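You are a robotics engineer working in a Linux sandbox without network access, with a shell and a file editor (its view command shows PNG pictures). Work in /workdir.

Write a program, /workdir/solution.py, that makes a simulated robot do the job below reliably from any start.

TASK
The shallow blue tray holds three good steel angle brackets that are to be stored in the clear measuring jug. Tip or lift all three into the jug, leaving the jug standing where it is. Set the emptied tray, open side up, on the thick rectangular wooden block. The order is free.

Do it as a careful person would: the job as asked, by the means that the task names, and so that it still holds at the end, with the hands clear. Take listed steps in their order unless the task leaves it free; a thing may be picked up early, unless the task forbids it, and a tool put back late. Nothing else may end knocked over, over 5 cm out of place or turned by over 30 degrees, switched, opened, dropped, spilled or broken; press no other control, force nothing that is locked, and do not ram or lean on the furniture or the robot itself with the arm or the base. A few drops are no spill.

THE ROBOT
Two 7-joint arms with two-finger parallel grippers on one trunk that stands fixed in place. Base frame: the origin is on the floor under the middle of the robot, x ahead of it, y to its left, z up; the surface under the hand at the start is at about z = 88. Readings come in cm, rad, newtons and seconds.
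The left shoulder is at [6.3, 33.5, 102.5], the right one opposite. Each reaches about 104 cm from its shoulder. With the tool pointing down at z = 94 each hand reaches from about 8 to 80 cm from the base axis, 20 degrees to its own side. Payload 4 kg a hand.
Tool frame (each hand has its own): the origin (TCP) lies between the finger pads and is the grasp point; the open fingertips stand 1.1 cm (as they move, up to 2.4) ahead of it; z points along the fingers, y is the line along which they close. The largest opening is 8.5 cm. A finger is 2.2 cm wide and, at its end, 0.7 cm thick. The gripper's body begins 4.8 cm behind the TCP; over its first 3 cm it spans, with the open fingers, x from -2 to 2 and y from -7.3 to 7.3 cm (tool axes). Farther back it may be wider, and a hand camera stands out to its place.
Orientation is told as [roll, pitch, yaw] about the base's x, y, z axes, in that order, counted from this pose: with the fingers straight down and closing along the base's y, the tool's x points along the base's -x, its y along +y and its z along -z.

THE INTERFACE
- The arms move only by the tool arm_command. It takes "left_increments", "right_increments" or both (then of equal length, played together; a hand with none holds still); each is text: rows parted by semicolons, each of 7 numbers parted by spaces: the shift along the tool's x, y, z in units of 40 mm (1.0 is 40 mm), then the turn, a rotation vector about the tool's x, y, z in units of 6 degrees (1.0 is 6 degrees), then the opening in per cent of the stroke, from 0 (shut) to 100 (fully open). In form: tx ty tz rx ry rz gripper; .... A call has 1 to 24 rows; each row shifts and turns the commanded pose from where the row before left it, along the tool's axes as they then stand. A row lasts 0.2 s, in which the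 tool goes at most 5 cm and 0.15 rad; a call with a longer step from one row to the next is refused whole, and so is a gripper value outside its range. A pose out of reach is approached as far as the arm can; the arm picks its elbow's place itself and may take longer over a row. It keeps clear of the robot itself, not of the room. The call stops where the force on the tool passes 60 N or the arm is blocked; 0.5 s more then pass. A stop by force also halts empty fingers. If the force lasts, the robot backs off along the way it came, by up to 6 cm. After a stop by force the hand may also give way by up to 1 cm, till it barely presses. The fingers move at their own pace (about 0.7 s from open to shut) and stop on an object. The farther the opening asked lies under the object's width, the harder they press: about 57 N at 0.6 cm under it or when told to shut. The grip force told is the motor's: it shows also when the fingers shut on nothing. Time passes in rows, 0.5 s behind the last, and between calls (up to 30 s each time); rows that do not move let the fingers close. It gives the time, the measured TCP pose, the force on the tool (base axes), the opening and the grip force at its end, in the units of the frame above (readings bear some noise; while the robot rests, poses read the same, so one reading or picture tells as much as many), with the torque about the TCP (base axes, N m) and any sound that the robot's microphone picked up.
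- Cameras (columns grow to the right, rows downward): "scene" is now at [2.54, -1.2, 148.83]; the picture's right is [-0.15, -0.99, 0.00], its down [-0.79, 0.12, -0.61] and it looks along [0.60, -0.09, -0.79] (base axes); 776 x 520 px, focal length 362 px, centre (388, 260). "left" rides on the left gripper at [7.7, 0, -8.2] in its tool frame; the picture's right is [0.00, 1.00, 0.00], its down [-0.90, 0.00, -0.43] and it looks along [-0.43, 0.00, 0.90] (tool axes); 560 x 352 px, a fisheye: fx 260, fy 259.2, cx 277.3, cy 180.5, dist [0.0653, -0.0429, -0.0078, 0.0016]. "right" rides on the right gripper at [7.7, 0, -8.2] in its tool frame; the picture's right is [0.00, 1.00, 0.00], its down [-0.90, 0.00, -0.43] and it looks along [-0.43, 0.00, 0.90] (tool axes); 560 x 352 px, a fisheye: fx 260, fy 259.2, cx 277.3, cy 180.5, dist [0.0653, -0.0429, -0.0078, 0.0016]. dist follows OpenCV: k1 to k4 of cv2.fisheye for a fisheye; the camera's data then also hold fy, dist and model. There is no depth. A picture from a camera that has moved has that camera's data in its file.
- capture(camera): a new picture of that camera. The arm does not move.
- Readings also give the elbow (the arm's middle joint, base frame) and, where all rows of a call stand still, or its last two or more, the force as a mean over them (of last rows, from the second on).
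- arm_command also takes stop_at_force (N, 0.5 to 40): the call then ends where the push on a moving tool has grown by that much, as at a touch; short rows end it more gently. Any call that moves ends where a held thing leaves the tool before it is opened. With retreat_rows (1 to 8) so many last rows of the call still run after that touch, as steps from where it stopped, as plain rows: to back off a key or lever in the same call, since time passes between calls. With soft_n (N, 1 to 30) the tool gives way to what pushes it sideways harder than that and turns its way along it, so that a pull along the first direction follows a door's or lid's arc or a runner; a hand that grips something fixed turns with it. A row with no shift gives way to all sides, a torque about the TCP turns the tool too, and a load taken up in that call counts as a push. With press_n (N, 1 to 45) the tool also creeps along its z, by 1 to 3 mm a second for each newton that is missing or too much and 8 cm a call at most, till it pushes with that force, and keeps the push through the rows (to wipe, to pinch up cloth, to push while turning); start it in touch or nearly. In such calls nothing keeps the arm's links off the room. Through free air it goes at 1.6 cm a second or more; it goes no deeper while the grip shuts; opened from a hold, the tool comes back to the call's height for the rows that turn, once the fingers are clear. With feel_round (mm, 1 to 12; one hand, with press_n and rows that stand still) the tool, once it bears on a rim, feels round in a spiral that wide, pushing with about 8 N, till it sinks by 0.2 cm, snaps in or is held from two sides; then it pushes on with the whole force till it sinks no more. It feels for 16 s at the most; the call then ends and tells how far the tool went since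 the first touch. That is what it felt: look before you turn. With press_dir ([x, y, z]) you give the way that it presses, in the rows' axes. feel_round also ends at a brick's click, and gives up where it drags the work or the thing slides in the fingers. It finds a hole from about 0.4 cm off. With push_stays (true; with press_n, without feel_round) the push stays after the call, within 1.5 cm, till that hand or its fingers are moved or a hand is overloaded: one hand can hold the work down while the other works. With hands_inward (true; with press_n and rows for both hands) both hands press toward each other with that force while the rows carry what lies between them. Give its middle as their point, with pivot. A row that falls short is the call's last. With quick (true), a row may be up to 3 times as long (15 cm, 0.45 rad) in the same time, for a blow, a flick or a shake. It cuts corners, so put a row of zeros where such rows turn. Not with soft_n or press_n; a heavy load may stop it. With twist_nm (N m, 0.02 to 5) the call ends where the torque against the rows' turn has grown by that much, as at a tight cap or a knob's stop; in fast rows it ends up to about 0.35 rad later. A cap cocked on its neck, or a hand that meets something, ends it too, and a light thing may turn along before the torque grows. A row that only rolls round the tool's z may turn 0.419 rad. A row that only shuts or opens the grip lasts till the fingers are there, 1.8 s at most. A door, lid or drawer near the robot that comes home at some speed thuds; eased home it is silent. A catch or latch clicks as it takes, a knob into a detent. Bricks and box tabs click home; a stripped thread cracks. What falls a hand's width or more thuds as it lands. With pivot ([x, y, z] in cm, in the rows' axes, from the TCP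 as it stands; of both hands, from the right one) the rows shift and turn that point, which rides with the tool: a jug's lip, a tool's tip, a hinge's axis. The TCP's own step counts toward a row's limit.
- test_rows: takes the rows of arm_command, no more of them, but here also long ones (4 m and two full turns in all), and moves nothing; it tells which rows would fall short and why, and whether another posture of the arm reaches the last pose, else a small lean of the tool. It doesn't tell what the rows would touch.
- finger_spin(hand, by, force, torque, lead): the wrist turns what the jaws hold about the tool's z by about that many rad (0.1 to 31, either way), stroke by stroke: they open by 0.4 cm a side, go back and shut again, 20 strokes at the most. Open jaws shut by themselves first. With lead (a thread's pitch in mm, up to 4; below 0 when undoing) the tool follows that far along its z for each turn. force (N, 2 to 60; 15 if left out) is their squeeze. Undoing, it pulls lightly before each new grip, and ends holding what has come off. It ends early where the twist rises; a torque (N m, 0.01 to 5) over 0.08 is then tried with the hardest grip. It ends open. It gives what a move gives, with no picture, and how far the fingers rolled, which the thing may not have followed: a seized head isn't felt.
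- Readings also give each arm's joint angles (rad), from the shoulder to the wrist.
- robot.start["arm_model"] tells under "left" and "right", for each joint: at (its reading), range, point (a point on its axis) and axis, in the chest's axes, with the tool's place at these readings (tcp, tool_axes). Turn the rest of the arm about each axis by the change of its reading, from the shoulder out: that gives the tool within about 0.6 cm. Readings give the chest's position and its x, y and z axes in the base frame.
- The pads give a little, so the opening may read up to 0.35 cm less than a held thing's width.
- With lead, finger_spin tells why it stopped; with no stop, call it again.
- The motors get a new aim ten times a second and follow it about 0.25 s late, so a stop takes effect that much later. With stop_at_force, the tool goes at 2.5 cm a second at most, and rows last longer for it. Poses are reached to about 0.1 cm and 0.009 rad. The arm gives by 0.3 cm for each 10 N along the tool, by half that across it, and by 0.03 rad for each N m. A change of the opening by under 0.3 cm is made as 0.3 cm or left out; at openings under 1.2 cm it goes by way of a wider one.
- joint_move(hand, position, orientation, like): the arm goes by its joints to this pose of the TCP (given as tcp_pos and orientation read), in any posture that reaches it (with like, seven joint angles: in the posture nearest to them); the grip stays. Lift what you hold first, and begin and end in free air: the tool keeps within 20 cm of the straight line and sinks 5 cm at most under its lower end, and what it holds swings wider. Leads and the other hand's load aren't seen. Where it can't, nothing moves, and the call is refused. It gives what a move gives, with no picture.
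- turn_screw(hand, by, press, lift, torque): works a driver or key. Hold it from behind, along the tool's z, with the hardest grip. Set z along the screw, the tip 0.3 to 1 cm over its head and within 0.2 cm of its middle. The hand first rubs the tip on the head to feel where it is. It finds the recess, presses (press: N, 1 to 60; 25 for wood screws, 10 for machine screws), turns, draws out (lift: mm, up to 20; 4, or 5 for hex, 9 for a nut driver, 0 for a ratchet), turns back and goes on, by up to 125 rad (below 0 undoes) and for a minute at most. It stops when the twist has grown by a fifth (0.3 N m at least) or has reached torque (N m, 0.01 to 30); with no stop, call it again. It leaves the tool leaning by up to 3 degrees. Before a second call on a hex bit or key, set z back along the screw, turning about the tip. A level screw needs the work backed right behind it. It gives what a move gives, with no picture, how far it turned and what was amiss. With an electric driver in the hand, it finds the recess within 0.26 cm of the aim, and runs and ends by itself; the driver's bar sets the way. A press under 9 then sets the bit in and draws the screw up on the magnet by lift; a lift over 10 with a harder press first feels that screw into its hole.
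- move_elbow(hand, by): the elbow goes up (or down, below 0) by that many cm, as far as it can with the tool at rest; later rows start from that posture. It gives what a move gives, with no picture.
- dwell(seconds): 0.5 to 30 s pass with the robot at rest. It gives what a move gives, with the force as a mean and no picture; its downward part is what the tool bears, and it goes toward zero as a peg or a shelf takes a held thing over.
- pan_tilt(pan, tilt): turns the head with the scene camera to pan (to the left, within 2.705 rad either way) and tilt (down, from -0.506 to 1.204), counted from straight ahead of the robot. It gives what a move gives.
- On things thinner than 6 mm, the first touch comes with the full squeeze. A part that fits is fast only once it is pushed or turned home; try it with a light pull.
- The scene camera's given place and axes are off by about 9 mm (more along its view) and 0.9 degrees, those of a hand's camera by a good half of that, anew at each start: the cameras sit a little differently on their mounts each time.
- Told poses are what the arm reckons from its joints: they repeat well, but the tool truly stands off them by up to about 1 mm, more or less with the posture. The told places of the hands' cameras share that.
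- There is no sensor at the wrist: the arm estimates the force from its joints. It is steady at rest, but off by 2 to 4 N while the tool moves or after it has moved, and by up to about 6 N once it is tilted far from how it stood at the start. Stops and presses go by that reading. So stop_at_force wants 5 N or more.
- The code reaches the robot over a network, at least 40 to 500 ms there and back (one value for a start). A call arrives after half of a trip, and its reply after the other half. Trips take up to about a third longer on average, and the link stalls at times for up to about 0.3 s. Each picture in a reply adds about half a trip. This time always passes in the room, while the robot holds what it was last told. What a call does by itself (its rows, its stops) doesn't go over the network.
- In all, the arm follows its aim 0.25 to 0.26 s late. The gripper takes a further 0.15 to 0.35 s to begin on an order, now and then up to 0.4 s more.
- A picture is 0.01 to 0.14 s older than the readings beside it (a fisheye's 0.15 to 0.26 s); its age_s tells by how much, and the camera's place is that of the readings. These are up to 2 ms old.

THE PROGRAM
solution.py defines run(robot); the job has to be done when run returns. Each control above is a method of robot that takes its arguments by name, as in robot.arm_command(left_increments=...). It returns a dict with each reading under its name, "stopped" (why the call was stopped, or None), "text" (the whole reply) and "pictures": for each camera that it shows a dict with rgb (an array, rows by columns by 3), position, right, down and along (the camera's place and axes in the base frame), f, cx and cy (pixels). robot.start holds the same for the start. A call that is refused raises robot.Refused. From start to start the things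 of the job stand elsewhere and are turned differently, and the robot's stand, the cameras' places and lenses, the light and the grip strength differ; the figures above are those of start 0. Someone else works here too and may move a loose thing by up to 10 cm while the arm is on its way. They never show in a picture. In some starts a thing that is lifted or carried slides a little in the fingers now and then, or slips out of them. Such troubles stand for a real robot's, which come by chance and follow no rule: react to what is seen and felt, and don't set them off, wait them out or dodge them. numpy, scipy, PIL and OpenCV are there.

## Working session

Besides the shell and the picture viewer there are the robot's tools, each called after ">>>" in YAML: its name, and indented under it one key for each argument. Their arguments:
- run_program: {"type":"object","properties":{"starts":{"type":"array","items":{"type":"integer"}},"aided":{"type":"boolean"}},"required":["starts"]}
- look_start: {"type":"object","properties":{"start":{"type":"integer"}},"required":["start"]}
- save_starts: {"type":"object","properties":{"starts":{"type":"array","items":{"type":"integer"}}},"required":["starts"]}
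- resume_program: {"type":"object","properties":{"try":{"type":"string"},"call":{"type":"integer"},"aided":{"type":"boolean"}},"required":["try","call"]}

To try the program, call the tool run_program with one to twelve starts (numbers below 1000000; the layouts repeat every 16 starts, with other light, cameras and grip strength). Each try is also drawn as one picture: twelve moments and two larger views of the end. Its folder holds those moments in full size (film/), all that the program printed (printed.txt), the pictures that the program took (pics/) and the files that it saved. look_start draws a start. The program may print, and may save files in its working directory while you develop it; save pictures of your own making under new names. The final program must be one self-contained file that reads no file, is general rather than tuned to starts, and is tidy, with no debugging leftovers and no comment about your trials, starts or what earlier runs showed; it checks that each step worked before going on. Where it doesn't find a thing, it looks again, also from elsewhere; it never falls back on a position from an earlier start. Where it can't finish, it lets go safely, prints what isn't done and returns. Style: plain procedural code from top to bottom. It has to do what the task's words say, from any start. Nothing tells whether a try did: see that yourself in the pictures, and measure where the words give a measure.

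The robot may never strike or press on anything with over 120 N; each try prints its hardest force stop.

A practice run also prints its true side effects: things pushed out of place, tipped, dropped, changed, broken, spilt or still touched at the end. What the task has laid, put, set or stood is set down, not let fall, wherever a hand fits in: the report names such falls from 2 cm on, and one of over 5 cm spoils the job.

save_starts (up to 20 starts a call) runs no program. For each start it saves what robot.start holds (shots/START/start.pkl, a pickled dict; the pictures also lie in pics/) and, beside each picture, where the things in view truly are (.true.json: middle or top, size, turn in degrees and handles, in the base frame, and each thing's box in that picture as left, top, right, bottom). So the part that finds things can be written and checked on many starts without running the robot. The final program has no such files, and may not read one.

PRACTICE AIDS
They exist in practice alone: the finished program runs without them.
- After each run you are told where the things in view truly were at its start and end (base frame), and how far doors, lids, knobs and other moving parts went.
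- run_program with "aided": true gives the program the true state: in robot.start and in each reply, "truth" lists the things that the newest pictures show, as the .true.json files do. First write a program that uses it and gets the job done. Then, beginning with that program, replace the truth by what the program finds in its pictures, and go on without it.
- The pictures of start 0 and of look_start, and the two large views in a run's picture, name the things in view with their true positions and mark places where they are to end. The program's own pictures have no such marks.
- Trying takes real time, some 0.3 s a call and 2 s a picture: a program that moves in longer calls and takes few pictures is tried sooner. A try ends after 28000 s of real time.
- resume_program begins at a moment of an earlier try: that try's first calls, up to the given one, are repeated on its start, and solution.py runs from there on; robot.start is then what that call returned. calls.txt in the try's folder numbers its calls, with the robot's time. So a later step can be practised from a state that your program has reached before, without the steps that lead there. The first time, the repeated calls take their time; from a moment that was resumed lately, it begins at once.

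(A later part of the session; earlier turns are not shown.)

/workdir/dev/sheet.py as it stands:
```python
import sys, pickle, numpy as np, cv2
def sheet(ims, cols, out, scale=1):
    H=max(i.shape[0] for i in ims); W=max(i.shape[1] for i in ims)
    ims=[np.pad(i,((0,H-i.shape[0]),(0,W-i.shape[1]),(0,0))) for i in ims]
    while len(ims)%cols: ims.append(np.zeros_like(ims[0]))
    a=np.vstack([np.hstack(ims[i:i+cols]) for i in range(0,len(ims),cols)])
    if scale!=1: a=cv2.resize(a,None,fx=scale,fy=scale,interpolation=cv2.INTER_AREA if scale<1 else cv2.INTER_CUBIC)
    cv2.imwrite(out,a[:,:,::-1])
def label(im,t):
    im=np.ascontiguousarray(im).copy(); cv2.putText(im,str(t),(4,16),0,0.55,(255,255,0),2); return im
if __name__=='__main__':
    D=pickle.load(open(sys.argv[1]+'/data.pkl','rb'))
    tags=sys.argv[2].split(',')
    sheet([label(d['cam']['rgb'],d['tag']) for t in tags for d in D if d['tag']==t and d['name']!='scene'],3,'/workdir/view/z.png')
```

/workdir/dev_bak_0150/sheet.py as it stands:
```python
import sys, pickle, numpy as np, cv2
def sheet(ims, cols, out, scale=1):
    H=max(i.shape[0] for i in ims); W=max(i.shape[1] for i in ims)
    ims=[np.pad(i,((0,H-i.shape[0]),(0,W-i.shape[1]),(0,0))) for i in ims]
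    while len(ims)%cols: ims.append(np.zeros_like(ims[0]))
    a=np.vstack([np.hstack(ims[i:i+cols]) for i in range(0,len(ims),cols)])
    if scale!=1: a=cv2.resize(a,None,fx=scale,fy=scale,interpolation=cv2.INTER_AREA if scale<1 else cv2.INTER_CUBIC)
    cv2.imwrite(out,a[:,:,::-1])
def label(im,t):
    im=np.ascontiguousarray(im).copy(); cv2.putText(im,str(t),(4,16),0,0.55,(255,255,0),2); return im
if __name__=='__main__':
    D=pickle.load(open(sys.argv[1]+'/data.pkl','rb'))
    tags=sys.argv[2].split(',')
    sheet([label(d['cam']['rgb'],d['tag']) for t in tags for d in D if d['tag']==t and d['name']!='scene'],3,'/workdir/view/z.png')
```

>>> run_program:
  starts: [2008,2009,2010,2011,2012,2013,2014,2015]

```text
start 2008: the program ran to its end; ended at 327 s after 167 calls; force stops 0; side effects: none; picture: runs/020_start2008/film.png
truly, at the start (base frame, cm): angle bracket middle [53.0, -9.5, 90.3], turned 134.0 degrees; measuring jug middle [68.3, 20.1, 95.2], turned 12.0 degrees; angle bracket middle [51.0, -4.0, 90.3], turned 180.0 degrees; angle bracket middle [47.5, 4.6, 90.3], turned -91.0 degrees; hinge tray middle [51.0, -4.0, 89.0], turned -90.0 degrees; butcher block sample middle [59.6, -30.8, 89.9], turned -85.0 degrees; red shop rag middle [41.0, -40.0, 88.3], its own corners [[46.5, -33.4, 88.1], [45.9, -33.3, 88.3], [45.9, -33.7, 88.4], [46.4, -34.0, 88.6]], 27% lying open; spare wafer downlight middle [39.0, 40.0, 88.8], turned 180.0 degrees
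truly, at the end (base frame, cm): angle bracket middle [63.8, 20.1, 90.9], turned -131.0 degrees; measuring jug middle [68.3, 20.1, 95.2], turned 12.0 degrees; angle bracket middle [67.0, 16.6, 91.2], turned -19.0 degrees; angle bracket middle [68.2, 20.6, 88.6], turned -169.0 degrees; hinge tray middle [59.3, -30.7, 92.8], turned -85.0 degrees; butcher block sample middle [59.6, -30.8, 89.9], turned -85.0 degrees; test pump lever middle [55.4, -67.0, 111.3], turned to -0.0 degrees (shut 0.0, open 32.0); spare wafer downlight middle [39.0, 57.0, 88.8], turned 180.0 degrees; spare wafer downlight middle [39.0, 40.0, 88.8], turned 180.0 degrees; red shop rag middle [41.0, -40.0, 88.3], its own corners [[46.5, -33.4, 88.1], [45.9, -33.3, 88.3], [45.9, -33.7, 88.4], [46.4, -34.0, 88.6]], 27% lying open; range hood fan rotor middle [57.0, 68.6, 94.5], turned to -0.0 degrees (shut 0.0, open 360.0); downlight test switch middle [57.7, 56.0, 90.6], turned to -0.0 degrees (shut 0.0, open 48.0); light colour dial middle [57.9, 44.0, 91.0], turned to 0.0 degrees (shut 0.0, open 120.0); test pump piston middle [69.0, -67.0, 102.5], slid to 0.0 (shut 0.0, open 3.0); yellow ball valve middle [80.9, -54.0, 123.5], turned -94.0 degrees; yellow ball valve lever middle [80.6, -57.5, 126.2], turned to -0.0 degrees (shut 90.0, open 0.0)
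truly, parts that move: range hood fan rotor turns from 0 (shut) to 360 (open) degrees: -0 at the start, -0 to -0 on the way, -0 at the end; downlight test switch turns from 0 (shut) to 48 (open) degrees: -0 at the start, -0 to -0 on the way, -0 at the end; light colour dial turns from 0 (shut) to 120 (open) degrees: 0 at the start, 0 to 0 on the way, 0 at the end; range hood fan dial turns from 0 (shut) to 120 (open) degrees: 0 at the start, 0 to 0 on the way, 0 at the end; test pump lever turns from 0 (shut) to 32 (open) degrees: -0 at the start, -0 to -0 on the way, -0 at the end; test pump piston slides from 0 (shut) to 30 (open) mm: 0 at the start, 0 to 0 on the way, 0 at the end; ground fault reset button slides from 0 (shut) to 4 (open) mm: -0 at the start, -0 to -0 on the way, -0 at the end; ground fault test button slides from 0 (shut) to 4 (open) mm: -0 at the start, -0 to -0 on the way, -0 at the end
trying again: the bracket is no longer where it was seen
trying again: left hand: stopped in row 5 (left hand): the held thing left the tool; the commanded pose is now the measured one
trying again: left hand: stopped in row 8 (left hand): the held thing left the tool; the commanded pose is now the measured one
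trying again: left hand: stopped in row 6 (left hand): the held thing left the tool; the commanded pose is now the measured one
done: the brackets are in the jug and the tray stands on the block

start 2009: the program ran to its end; ended at 248 s after 123 calls; force stops 0; side effects: none; picture: runs/020_start2009/film.png
truly, at the start (base frame, cm): angle bracket middle [54.1, -1.9, 90.3], turned -16.0 degrees; measuring jug middle [79.0, 32.4, 95.2], turned -38.0 degrees; angle bracket middle [56.0, 6.0, 90.3], turned 180.0 degrees; angle bracket middle [59.5, 13.2, 90.3], turned 173.0 degrees; hinge tray middle [56.0, 6.0, 89.0], turned -90.0 degrees; butcher block sample middle [63.5, -23.7, 89.9], turned 19.0 degrees; red shop rag middle [46.0, -30.0, 88.3], its own corners [[51.5, -23.4, 88.1], [50.9, -23.3, 88.3], [50.9, -23.7, 88.4], [51.4, -24.0, 88.6]], 27% lying open
truly, at the end (base frame, cm): angle bracket middle [77.5, 34.3, 88.8], turned 75.0 degrees; measuring jug middle [79.1, 32.4, 95.2], turned -39.0 degrees; angle bracket middle [77.0, 33.8, 90.4], turned -16.0 degrees; angle bracket middle [76.7, 32.8, 90.9], turned 72.0 degrees; hinge tray middle [63.4, -23.4, 92.8], turned -160.0 degrees; butcher block sample middle [63.5, -23.7, 89.9], turned 19.0 degrees; test pump lever middle [60.4, -57.0, 111.3], turned to -0.0 degrees (shut 0.0, open 32.0); spare wafer downlight middle [44.0, 50.0, 88.8], turned 180.0 degrees; spare wafer downlight middle [44.0, 67.0, 88.8], turned 180.0 degrees; test cap release tab middle [40.3, -74.0, 89.4], turned to -0.0 degrees (shut 0.0, open 14.0); push-fit test cap middle [42.0, -74.0, 89.4], turned 180.0 degrees; light colour dial middle [62.9, 54.0, 91.0], turned to 0.0 degrees (shut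 0.0, open 120.0); red shop rag middle [46.0, -30.0, 88.3], its own corners [[51.5, -23.4, 88.1], [50.9, -23.3, 88.3], [50.9, -23.7, 88.4], [51.4, -24.0, 88.6]], 27% lying open; test pump bleed valve middle [59.9, -73.0, 93.4], turned to 0.0 degrees (shut 0.0, open 90.0); test pump piston middle [74.0, -57.0, 102.5], slid to 0.0 (shut 0.0, open 3.0); downlight test switch middle [62.7, 66.0, 90.6], turned to -0.0 degrees (shut 0.0, open 48.0)
truly, parts that move: light colour dial turns from 0 (shut) to 120 (open) degrees: 0 at the start, 0 to 0 on the way, 0 at the end; downlight test switch turns from 0 (shut) to 48 (open) degrees: -0 at the start, -0 to -0 on the way, -0 at the end; test pump lever turns from 0 (shut) to 32 (open) degrees: -0 at the start, -0 to -0 on the way, -0 at the end; test cap release tab turns from 0 (shut) to 14 (open) degrees: -0 at the start, -0 to -0 on the way, -0 at the end; test pump piston slides from 0 (shut) to 30 (open) mm: 0 at the start, 0 to 0 on the way, 0 at the end; test pump bleed valve turns from 0 (shut) to 90 (open) degrees: 0 at the start, 0 to 0 on the way, 0 at the end; ground fault reset button slides from 0 (shut) to 4 (open) mm: -0 at the start, -0 to -0 on the way, -0 at the end; ground fault test button slides from 0 (shut) to 4 (open) mm: -0 at the start, -0 to -0 on the way, -0 at the end
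trying again: the tray is no longer where it was seen
done: the brackets are in the jug and the tray stands on the block

start 2010: the program ran to its end; ended at 232 s after 120 calls; force stops 0; side effects: none; picture: runs/020_start2010/film.png
truly, at the start (base frame, cm): angle bracket middle [55.3, -14.4, 90.3], turned 92.0 degrees; measuring jug middle [72.7, 20.8, 95.2], turned 144.0 degrees; angle bracket middle [56.0, -9.0, 90.3], turned 180.0 degrees; angle bracket middle [58.7, -1.4, 90.3], turned -86.0 degrees; hinge tray middle [56.0, -9.0, 89.0], turned -90.0 degrees; butcher block sample middle [59.8, -41.1, 90.0], turned -64.0 degrees; spare wafer downlight middle [44.0, 35.0, 88.8], turned 180.0 degrees
truly, at the end (base frame, cm): angle bracket middle [71.9, 18.7, 90.4], turned 21.0 degrees; measuring jug middle [72.8, 20.9, 95.2], turned 146.0 degrees; angle bracket middle [75.9, 20.5, 89.9], turned -102.0 degrees; angle bracket middle [74.9, 18.6, 90.6], turned 45.0 degrees; hinge tray middle [59.6, -41.3, 92.9], turned -64.0 degrees; butcher block sample middle [59.8, -41.1, 90.0], turned -64.0 degrees; test pump lever middle [60.4, -72.0, 111.3], turned to -0.0 degrees (shut 0.0, open 32.0); spare wafer downlight middle [44.0, 52.0, 88.8], turned 180.0 degrees; red shop rag middle [46.0, -44.9, 88.3], its own corners [[51.4, -38.5, 88.0], [50.9, -38.4, 88.1], [50.9, -38.7, 88.2], [51.2, -39.1, 88.1]], 27% lying open; spare wafer downlight middle [44.0, 35.0, 88.8], turned 180.0 degrees; range hood fan rotor middle [62.0, 63.6, 94.5], turned to -0.0 degrees (shut 0.0, open 360.0); downlight test switch middle [62.7, 51.0, 90.6], turned to -0.0 degrees (shut 0.0, open 48.0); range hood fan dial middle [47.0, 81.0, 94.5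], turned to 0.0 degrees (shut 0.0, open 120.0); light colour dial middle [62.9, 39.0, 91.0], turned to 0.0 degrees (shut 0.0, open 120.0)
truly, parts that move: range hood fan rotor turns from 0 (shut) to 360 (open) degrees: -0 at the start, -0 to -0 on the way, -0 at the end; downlight test switch turns from 0 (shut) to 48 (open) degrees: -0 at the start, -0 to -0 on the way, -0 at the end; range hood fan dial turns from 0 (shut) to 120 (open) degrees: 0 at the start, 0 to 0 on the way, 0 at the end; light colour dial turns from 0 (shut) to 120 (open) degrees: 0 at the start, 0 to 0 on the way, 0 at the end; test pump lever turns from 0 (shut) to 32 (open) degrees: -0 at the start, -0 to -0 on the way, -0 at the end; ground fault reset button slides from 0 (shut) to 4 (open) mm: -0 at the start, -0 to -0 on the way, -0 at the end; ground fault test button slides from 0 (shut) to 4 (open) mm: -0 at the start, -0 to -0 on the way, -0 at the end; voltage pen switch turns from 0 (shut) to 48 (open) degrees: -0 at the start, -0 to -0 on the way, -0 at the end
trying again: the fingers did not close on the bracket
done: the brackets are in the jug and the tray stands on the block

start 2011: the program ran to its end; ended at 252 s after 115 calls; force stops 0; side effects: none; picture: runs/020_start2011/film.png
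truly, at the start (base frame, cm): angle bracket middle [43.3, -10.6, 90.3], turned 137.0 degrees; measuring jug middle [50.7, 19.0, 95.2], turned -37.0 degrees; angle bracket middle [41.0, -4.0, 90.3], turned 180.0 degrees; angle bracket middle [40.5, 3.8, 90.3], turned -75.0 degrees; hinge tray middle [41.0, -4.0, 89.0], turned -90.0 degrees; butcher block sample middle [63.6, -35.4, 89.9], turned -135.0 degrees; red ball valve middle [70.9, -29.0, 123.5], turned -96.0 degrees; red shop rag middle [31.0, -40.0, 88.3], its own corners [[36.5, -33.4, 88.1], [35.9, -33.3, 88.3], [35.9, -33.7, 88.4], [36.4, -34.0, 88.6]], 27% lying open; red ball valve lever middle [70.5, -32.5, 126.2], turned to 0.0 degrees (shut 90.0, open 0.0); spare wafer downlight middle [29.0, 40.0, 88.8], turned 180.0 degrees; ground fault test button middle [76.3, -20.0, 112.0], slid to -0.0 (shut 0.0, open 0.4); blue ball valve middle [70.9, -41.5, 123.5], turned -84.0 degrees; ground fault reset button middle [76.3, -20.0, 108.0], slid to -0.0 (shut 0.0, open 0.4)
truly, at the end (base frame, cm): angle bracket middle [50.0, 22.9, 89.9], turned 146.0 degrees; measuring jug middle [50.7, 19.1, 95.2], turned -37.0 degrees; angle bracket middle [48.2, 18.7, 90.4], turned 51.0 degrees; angle bracket middle [48.1, 18.6, 90.6], turned -79.0 degrees; hinge tray middle [63.3, -35.6, 92.8], turned -135.0 degrees; butcher block sample middle [63.6, -35.4, 89.9], turned -135.0 degrees; test pump lever middle [45.4, -67.0, 111.3], turned to -0.0 degrees (shut 0.0, open 32.0); test pump piston middle [59.0, -67.0, 102.5], slid to 0.0 (shut 0.0, open 3.0); downlight test switch middle [47.7, 56.0, 90.6], turned to -0.0 degrees (shut 0.0, open 48.0); yellow ball valve middle [70.9, -54.0, 123.5], turned -94.0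 degrees; range hood fan rotor middle [47.0, 68.6, 94.5], turned to -0.0 degrees (shut 0.0, open 360.0); yellow ball valve lever middle [70.6, -57.5, 126.2], turned to -0.0 degrees (shut 90.0, open 0.0); light colour dial middle [47.9, 44.0, 91.0], turned to 0.0 degrees (shut 0.0, open 120.0); spare wafer downlight middle [29.0, 57.0, 88.8], turned 180.0 degrees; blue ball valve lever middle [71.2, -45.0, 126.2], turned to -0.0 degrees (shut 90.0, open 0.0); blue ball valve middle [70.9, -41.5, 123.5], turned -84.0 degrees
truly, parts that move: red ball valve lever turns from 90 (shut) to 0 (open) degrees: 0 at the start, 0 to 0 on the way, 0 at the end; ground fault test button slides from 0 (shut) to 4 (open) mm: -0 at the start, -0 to -0 on the way, -0 at the end; ground fault reset button slides from 0 (shut) to 4 (open) mm: -0 at the start, -0 to -0 on the way, -0 at the end; downlight test switch turns from 0 (shut) to 48 (open) degrees: -0 at the start, -0 to -0 on the way, -0 at the end; range hood fan rotor turns from 0 (shut) to 360 (open) degrees: -0 at the start, -0 to -0 on the way, -0 at the end; light colour dial turns from 0 (shut) to 120 (open) degrees: 0 at the start, 0 to 0 on the way, 0 at the end; range hood fan dial turns from 0 (shut) to 120 (open) degrees: 0 at the start, 0 to 0 on the way, 0 at the end; test pump lever turns from 0 (shut) to 32 (open) degrees: -0 at the start, -0 to -0 on the way, -0 at the end
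trying again: the bracket is no longer where it was seen
done: the brackets are in the jug and the tray stands on the block

start 2012: the program ran to its end; ended at 286 s after 132 calls; force stops 0; side effects: none; picture: runs/020_start2012/film.png
truly, at the start (base frame, cm): angle bracket middle [56.7, -1.4, 90.3], turned -143.0 degrees; measuring jug middle [37.8, 24.9, 95.2], turned 155.0 degrees; angle bracket middle [56.0, 6.0, 90.3], turned 180.0 degrees; angle bracket middle [55.4, 14.3, 90.3], turned 142.0 degrees; hinge tray middle [56.0, 6.0, 89.0], turned -90.0 degrees; butcher block sample middle [53.4, -19.3, 90.1], turned -43.0 degrees; red shop rag middle [46.0, -30.0, 88.3], its own corners [[51.3, -23.5, 88.1], [50.9, -23.4, 88.1], [50.8, -23.7, 88.2], [51.4, -24.1, 88.3]], 26% lying open
truly, at the end (base frame, cm): angle bracket middle [40.7, 24.7, 90.4], turned 31.0 degrees; measuring jug middle [37.7, 24.7, 95.2], turned 155.0 degrees; angle bracket middle [36.9, 23.4, 90.4], turned 117.0 degrees; angle bracket middle [41.0, 24.4, 89.9], turned -177.0 degrees; hinge tray middle [53.4, -19.3, 93.0], turned -43.0 degrees; butcher block sample middle [53.4, -19.3, 90.1], turned -43.0 degrees; test pump lever middle [60.4, -57.0, 111.3], turned to -0.0 degrees (shut 0.0, open 32.0); spare wafer downlight middle [44.0, 50.0, 88.8], turned 180.0 degrees; spare wafer downlight middle [44.0, 67.0, 88.8], turned 180.0 degrees; test cap release tab middle [40.3, -74.0, 89.4], turned to -0.0 degrees (shut 0.0, open 14.0); push-fit test cap middle [42.0, -74.0, 89.4], turned 180.0 degrees; light colour dial middle [62.9, 54.0, 91.0], turned to 0.0 degrees (shut 0.0, open 120.0); red shop rag middle [46.0, -30.0, 88.3], its own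 corners [[51.3, -23.5, 88.1], [50.9, -23.4, 88.1], [50.8, -23.7, 88.2], [51.4, -24.1, 88.3]], 26% lying open; test pump piston middle [74.0, -57.0, 102.5], slid to 0.0 (shut 0.0, open 3.0); test pump bleed valve middle [59.9, -73.0, 93.4], turned to 0.0 degrees (shut 0.0, open 90.0); downlight test switch middle [62.7, 66.0, 90.6], turned to -0.0 degrees (shut 0.0, open 48.0)
truly, parts that move: light colour dial turns from 0 (shut) to 120 (open) degrees: 0 at the start, 0 to 0 on the way, 0 at the end; downlight test switch turns from 0 (shut) to 48 (open) degrees: -0 at the start, -0 to -0 on the way, -0 at the end; test pump lever turns from 0 (shut) to 32 (open) degrees: -0 at the start, -0 to -0 on the way, -0 at the end; test cap release tab turns from 0 (shut) to 14 (open) degrees: -0 at the start, -0 to -0 on the way, -0 at the end; test pump bleed valve turns from 0 (shut) to 90 (open) degrees: 0 at the start, 0 to 0 on the way, 0 at the end; test pump piston slides from 0 (shut) to 30 (open) mm: 0 at the start, 0 to 0 on the way, 0 at the end; ground fault reset button slides from 0 (shut) to 4 (open) mm: -0 at the start, -0 to -0 on the way, -0 at the end; ground fault test button slides from 0 (shut) to 4 (open) mm: -0 at the start, -0 to -0 on the way, -0 at the end
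trying again: left hand: stopped in row 9 (left hand): the held thing left the tool; the commanded pose is now the measured one
trying again: the bracket is no longer where it was seen
done: the brackets are in the jug and the tray stands on the block

start 2013: the program ran to its end; ended at 235 s after 122 calls; force stops 0; side effects: none; picture: runs/020_start2013/film.png
truly, at the start (base frame, cm): angle bracket middle [41.9, 8.3, 90.3], turned 90.0 degrees; measuring jug middle [52.7, 21.4, 95.2], turned -169.0 degrees; angle bracket middle [46.0, 1.0, 90.3], turned 180.0 degrees; angle bracket middle [48.5, 7.5, 90.3], turned 97.0 degrees; hinge tray middle [46.0, 1.0, 89.0], turned -90.0 degrees; butcher block sample middle [50.4, -28.3, 90.1], turned -108.0 degrees; red shop rag middle [36.0, -35.0, 88.3], its own corners [[41.4, -28.6, 88.1], [40.9, -28.5, 88.3], [40.9, -28.9, 88.5], [41.4, -29.5, 88.7]], 27% lying open; drain pipe coupling middle [62.2, -1.9, 147.5], turned -102.0 degrees; red ball valve middle [75.9, -24.0, 123.5], turned -96.0 degrees; red ball valve lever middle [75.5, -27.5, 126.2], turned to 0.0 degrees (shut 90.0, open 0.0); spare wafer downlight middle [34.0, 45.0, 88.8], turned 180.0 degrees
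truly, at the end (base frame, cm): angle bracket middle [53.6, 23.3, 90.4], turned -86.0 degrees; measuring jug middle [52.7, 21.4, 95.2], turned -169.0 degrees; angle bracket middle [52.5, 18.7, 89.9], turned -159.0 degrees; angle bracket middle [56.0, 22.7, 90.9], turned 111.0 degrees; hinge tray middle [50.0, -28.2, 93.0], turned -109.0 degrees; butcher block sample middle [50.4, -28.3, 90.1], turned -108.0 degrees; test pump lever middle [50.4, -62.0, 111.3], turned to -0.0 degrees (shut 0.0, open 32.0); spare wafer downlight middle [34.0, 45.0, 88.8], turned 180.0 degrees; spare wafer downlight middle [34.0, 62.0, 88.8], turned 180.0 degrees; test pump piston middle [64.0, -62.0, 102.5], slid to 0.0 (shut 0.0, open 3.0); light colour dial middle [52.9, 49.0, 91.0], turned to 0.0 degrees (shut 0.0, open 120.0); downlight test switch middle [52.7, 61.0, 90.6], turned to -0.0 degrees (shut 0.0, open 48.0); red shop rag middle [36.0, -35.0, 88.3], its own corners [[41.4, -28.6, 88.1], [40.9, -28.5, 88.3], [40.9, -28.9, 88.5], [41.4, -29.5, 88.7]], 27% lying open; range hood fan rotor middle [52.0, 73.6, 94.5], turned to -0.0 degrees (shut 0.0, open 360.0); yellow ball valve lever middle [75.6, -52.5, 126.2], turned to -0.0 degrees (shut 90.0, open 0.0); yellow ball valve middle [75.9, -49.0, 123.5], turned -94.0 degrees
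truly, parts that move: red ball valve lever turns from 90 (shut) to 0 (open) degrees: 0 at the start, 0 to 0 on the way, 0 at the end; light colour dial turns from 0 (shut) to 120 (open) degrees: 0 at the start, 0 to 0 on the way, 0 at the end; downlight test switch turns from 0 (shut) to 48 (open) degrees: -0 at the start, -0 to -0 on the way, -0 at the end; range hood fan rotor turns from 0 (shut) to 360 (open) degrees: -0 at the start, -0 to -0 on the way, -0 at the end; test pump lever turns from 0 (shut) to 32 (open) degrees: -0 at the start, -0 to -0 on the way, -0 at the end; test pump piston slides from 0 (shut) to 30 (open) mm: 0 at the start, 0 to 0 on the way, 0 at the end; yellow ball valve lever turns from 90 (shut) to 0 (open) degrees: -0 at the start, -0 to -0 on the way, -0 at the end; spare red ball valve lever turns from 90 (shut) to 0 (open) degrees: 0 at the start, 0 to 0 on the way, 0 at the end
trying again: left hand: stopped in row 6 (left hand): the held thing left the tool; the commanded pose is now the measured one
done: the brackets are in the jug and the tray stands on the block

start 2014: the program ran to its end; ended at 227 s after 105 calls; force stops 0; side effects: none; picture: runs/020_start2014/film.png
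truly, at the start (base frame, cm): angle bracket middle [58.8, -0.3, 90.3], turned -47.0 degrees; measuring jug middle [70.9, 36.8, 95.2], turned 125.0 degrees; angle bracket middle [56.0, 6.0, 90.3], turned 180.0 degrees; angle bracket middle [55.0, 10.7, 90.3], turned -13.0 degrees; hinge tray middle [56.0, 6.0, 89.0], turned -90.0 degrees; butcher block sample middle [65.6, -19.2, 89.9], turned -60.0 degrees; red shop rag middle [46.0, -30.0, 88.3], its own corners [[51.5, -23.4, 88.1], [50.9, -23.3, 88.3], [50.9, -23.7, 88.4], [51.4, -24.0, 88.6]], 27% lying open; drain pipe coupling middle [72.3, -10.6, 147.5], turned -103.0 degrees; drain pipe coupling middle [72.3, -3.9, 147.5], turned -112.0 degrees
truly, at the end (base frame, cm): angle bracket middle [73.6, 35.7, 91.5], turned 169.0 degrees; measuring jug middle [70.9, 36.7, 95.2], turned 125.0 degrees; angle bracket middle [72.2, 37.8, 90.4], turned 125.0 degrees; angle bracket middle [70.3, 32.3, 89.9], turned -153.0 degrees; hinge tray middle [65.3, -19.2, 92.8], turned -61.0 degrees; butcher block sample middle [65.6, -19.2, 89.9], turned -60.0 degrees; test pump lever middle [60.4, -57.0, 111.3], turned to -0.0 degrees (shut 0.0, open 32.0); spare wafer downlight middle [44.0, 50.0, 88.8], turned 180.0 degrees; spare wafer downlight middle [44.0, 67.0, 88.8], turned 180.0 degrees; test cap release tab middle [40.3, -74.0, 89.4], turned to -0.0 degrees (shut 0.0, open 14.0); push-fit test cap middle [42.0, -74.0, 89.4], turned 180.0 degrees; light colour dial middle [62.9, 54.0, 91.0], turned to 0.0 degrees (shut 0.0, open 120.0); red shop rag middle [46.0, -30.0, 88.3], its own corners [[51.5, -23.4, 88.1], [50.9, -23.3, 88.3], [50.9, -23.7, 88.4], [51.4, -24.0, 88.6]], 27% lying open; test pump bleed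 valve middle [59.9, -73.0, 93.4], turned to 0.0 degrees (shut 0.0, open 90.0); test pump piston middle [74.0, -57.0, 102.5], slid to 0.0 (shut 0.0, open 3.0); downlight test switch middle [62.7, 66.0, 90.6], turned to -0.0 degrees (shut 0.0, open 48.0)
truly, parts that move: light colour dial turns from 0 (shut) to 120 (open) degrees: 0 at the start, 0 to 0 on the way, 0 at the end; downlight test switch turns from 0 (shut) to 48 (open) degrees: -0 at the start, -0 to -0 on the way, -0 at the end; test pump lever turns from 0 (shut) to 32 (open) degrees: -0 at the start, -0 to -0 on the way, -0 at the end; test cap release tab turns from 0 (shut) to 14 (open) degrees: -0 at the start, -0 to -0 on the way, -0 at the end; test pump piston slides from 0 (shut) to 30 (open) mm: 0 at the start, 0 to 0 on the way, 0 at the end; test pump bleed valve turns from 0 (shut) to 90 (open) degrees: 0 at the start, 0 to 0 on the way, 0 at the end; ground fault reset button slides from 0 (shut) to 4 (open) mm: -0 at the start, -0 to -0 on the way, -0 at the end; ground fault test button slides from 0 (shut) to 4 (open) mm: -0 at the start, -0 to -0 on the way, -0 at the end
done: the brackets are in the jug and the tray stands on the block

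start 2015: the program ran to its end; ended at 284 s after 148 calls; force stops 0; side effects: none; picture: runs/020_start2015/film.png
truly, at the start (base frame, cm): angle bracket middle [42.5, -6.2, 90.3], turned 100.0 degrees; measuring jug middle [57.8, 34.2, 95.4], turned 4.0 degrees; angle bracket middle [46.0, 1.0, 90.3], turned 180.0 degrees; angle bracket middle [46.0, 7.5, 90.3], turned 180.0 degrees; hinge tray middle [46.0, 1.0, 89.0], turned -90.0 degrees; butcher block sample middle [62.6, -23.0, 89.9], turned -25.0 degrees; red shop rag middle [36.0, -35.0, 88.3], its own corners [[41.5, -28.4, 88.1], [40.9, -28.3, 88.3], [40.9, -28.7, 88.4], [41.4, -29.0, 88.6]], 27% lying open; red ball valve middle [75.9, -24.0, 123.5], turned -96.0 degrees; red ball valve lever middle [75.5, -27.5, 126.2], turned to 0.0 degrees (shut 90.0, open 0.0)
truly, at the end (base frame, cm): angle bracket middle [57.1, 35.8, 90.1], turned -174.0 degrees; measuring jug middle [57.8, 34.1, 95.4], turned 5.0 degrees; angle bracket middle [55.1, 32.1, 90.5], turned -90.0 degrees; angle bracket middle [59.2, 31.9, 90.0], turned -83.0 degrees; hinge tray middle [62.1, -23.0, 92.8], turned -25.0 degrees; butcher block sample middle [62.6, -23.0, 89.9], turned -25.0 degrees; test pump lever middle [50.4, -62.0, 111.3], turned to -0.0 degrees (shut 0.0, open 32.0); spare wafer downlight middle [34.0, 45.0, 88.8], turned 180.0 degrees; spare wafer downlight middle [34.0, 62.0, 88.8], turned 180.0 degrees; test pump piston middle [64.0, -62.0, 102.5], slid to 0.0 (shut 0.0, open 3.0); light colour dial middle [52.9, 49.0, 91.0], turned to 0.0 degrees (shut 0.0, open 120.0); downlight test switch middle [52.7, 61.0, 90.6], turned to -0.0 degrees (shut 0.0, open 48.0); red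 shop rag middle [36.0, -35.0, 88.3], its own corners [[41.5, -28.4, 88.1], [40.9, -28.3, 88.3], [40.9, -28.7, 88.4], [41.4, -29.0, 88.6]], 27% lying open; range hood fan rotor middle [52.0, 73.6, 94.5], turned to -0.0 degrees (shut 0.0, open 360.0); yellow ball valve lever middle [75.6, -52.5, 126.2], turned to -0.0 degrees (shut 90.0, open 0.0); yellow ball valve middle [75.9, -49.0, 123.5], turned -94.0 degrees
truly, parts that move: red ball valve lever turns from 90 (shut) to 0 (open) degrees: 0 at the start, 0 to 0 on the way, 0 at the end; light colour dial turns from 0 (shut) to 120 (open) degrees: 0 at the start, 0 to 0 on the way, 0 at the end; downlight test switch turns from 0 (shut) to 48 (open) degrees: -0 at the start, -0 to -0 on the way, -0 at the end; range hood fan rotor turns from 0 (shut) to 360 (open) degrees: -0 at the start, -0 to -0 on the way, -0 at the end; labels drawer slides from 0 (shut) to 125 (open) mm: 0 at the start, 0 to 0 on the way, 0 at the end; test pump lever turns from 0 (shut) to 32 (open) degrees: -0 at the start, -0 to -0 on the way, -0 at the end; test pump piston slides from 0 (shut) to 30 (open) mm: 0 at the start, 0 to 0 on the way, 0 at the end; yellow ball valve lever turns from 90 (shut) to 0 (open) degrees: -0 at the start, -0 to -0 on the way, -0 at the end
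trying again: left hand: stopped in row 5 (left hand): the held thing left the tool; the commanded pose is now the measured one
trying again: left hand: stopped in row 8 (left hand): the held thing left the tool; the commanded pose is now the measured one
done: the brackets are in the jug and the tray stands on the block
```

```bash
cd /workdir/dev; cmp ../solution.py final_v2.py && echo same; cat > ends.py <<'E'
import sys,glob,os,cv2,numpy as np
from sheet import sheet,label
ims=[]
for d in sorted(glob.glob('/workdir/runs/%s_*'%sys.argv[1])):
    L=sorted(glob.glob(d+'/pics/*_left.png')); R=sorted(glob.glob(d+'/pics/*_right.png'))
    a=cv2.imread(L[-4])[20:260,150:410,::-1]; b=cv2.resize(cv2.imread(R[-2])[:,:,::-1],(382,240),interpolation=cv2.INTER_AREA)
    ims.append(label(np.hstack([a,b]),os.path.basename(d)[-4:]))
sheet(ims,2,'/workdir/view/ends_%s.png'%sys.argv[1])
E
python ends.py 020
```

```text
same
```

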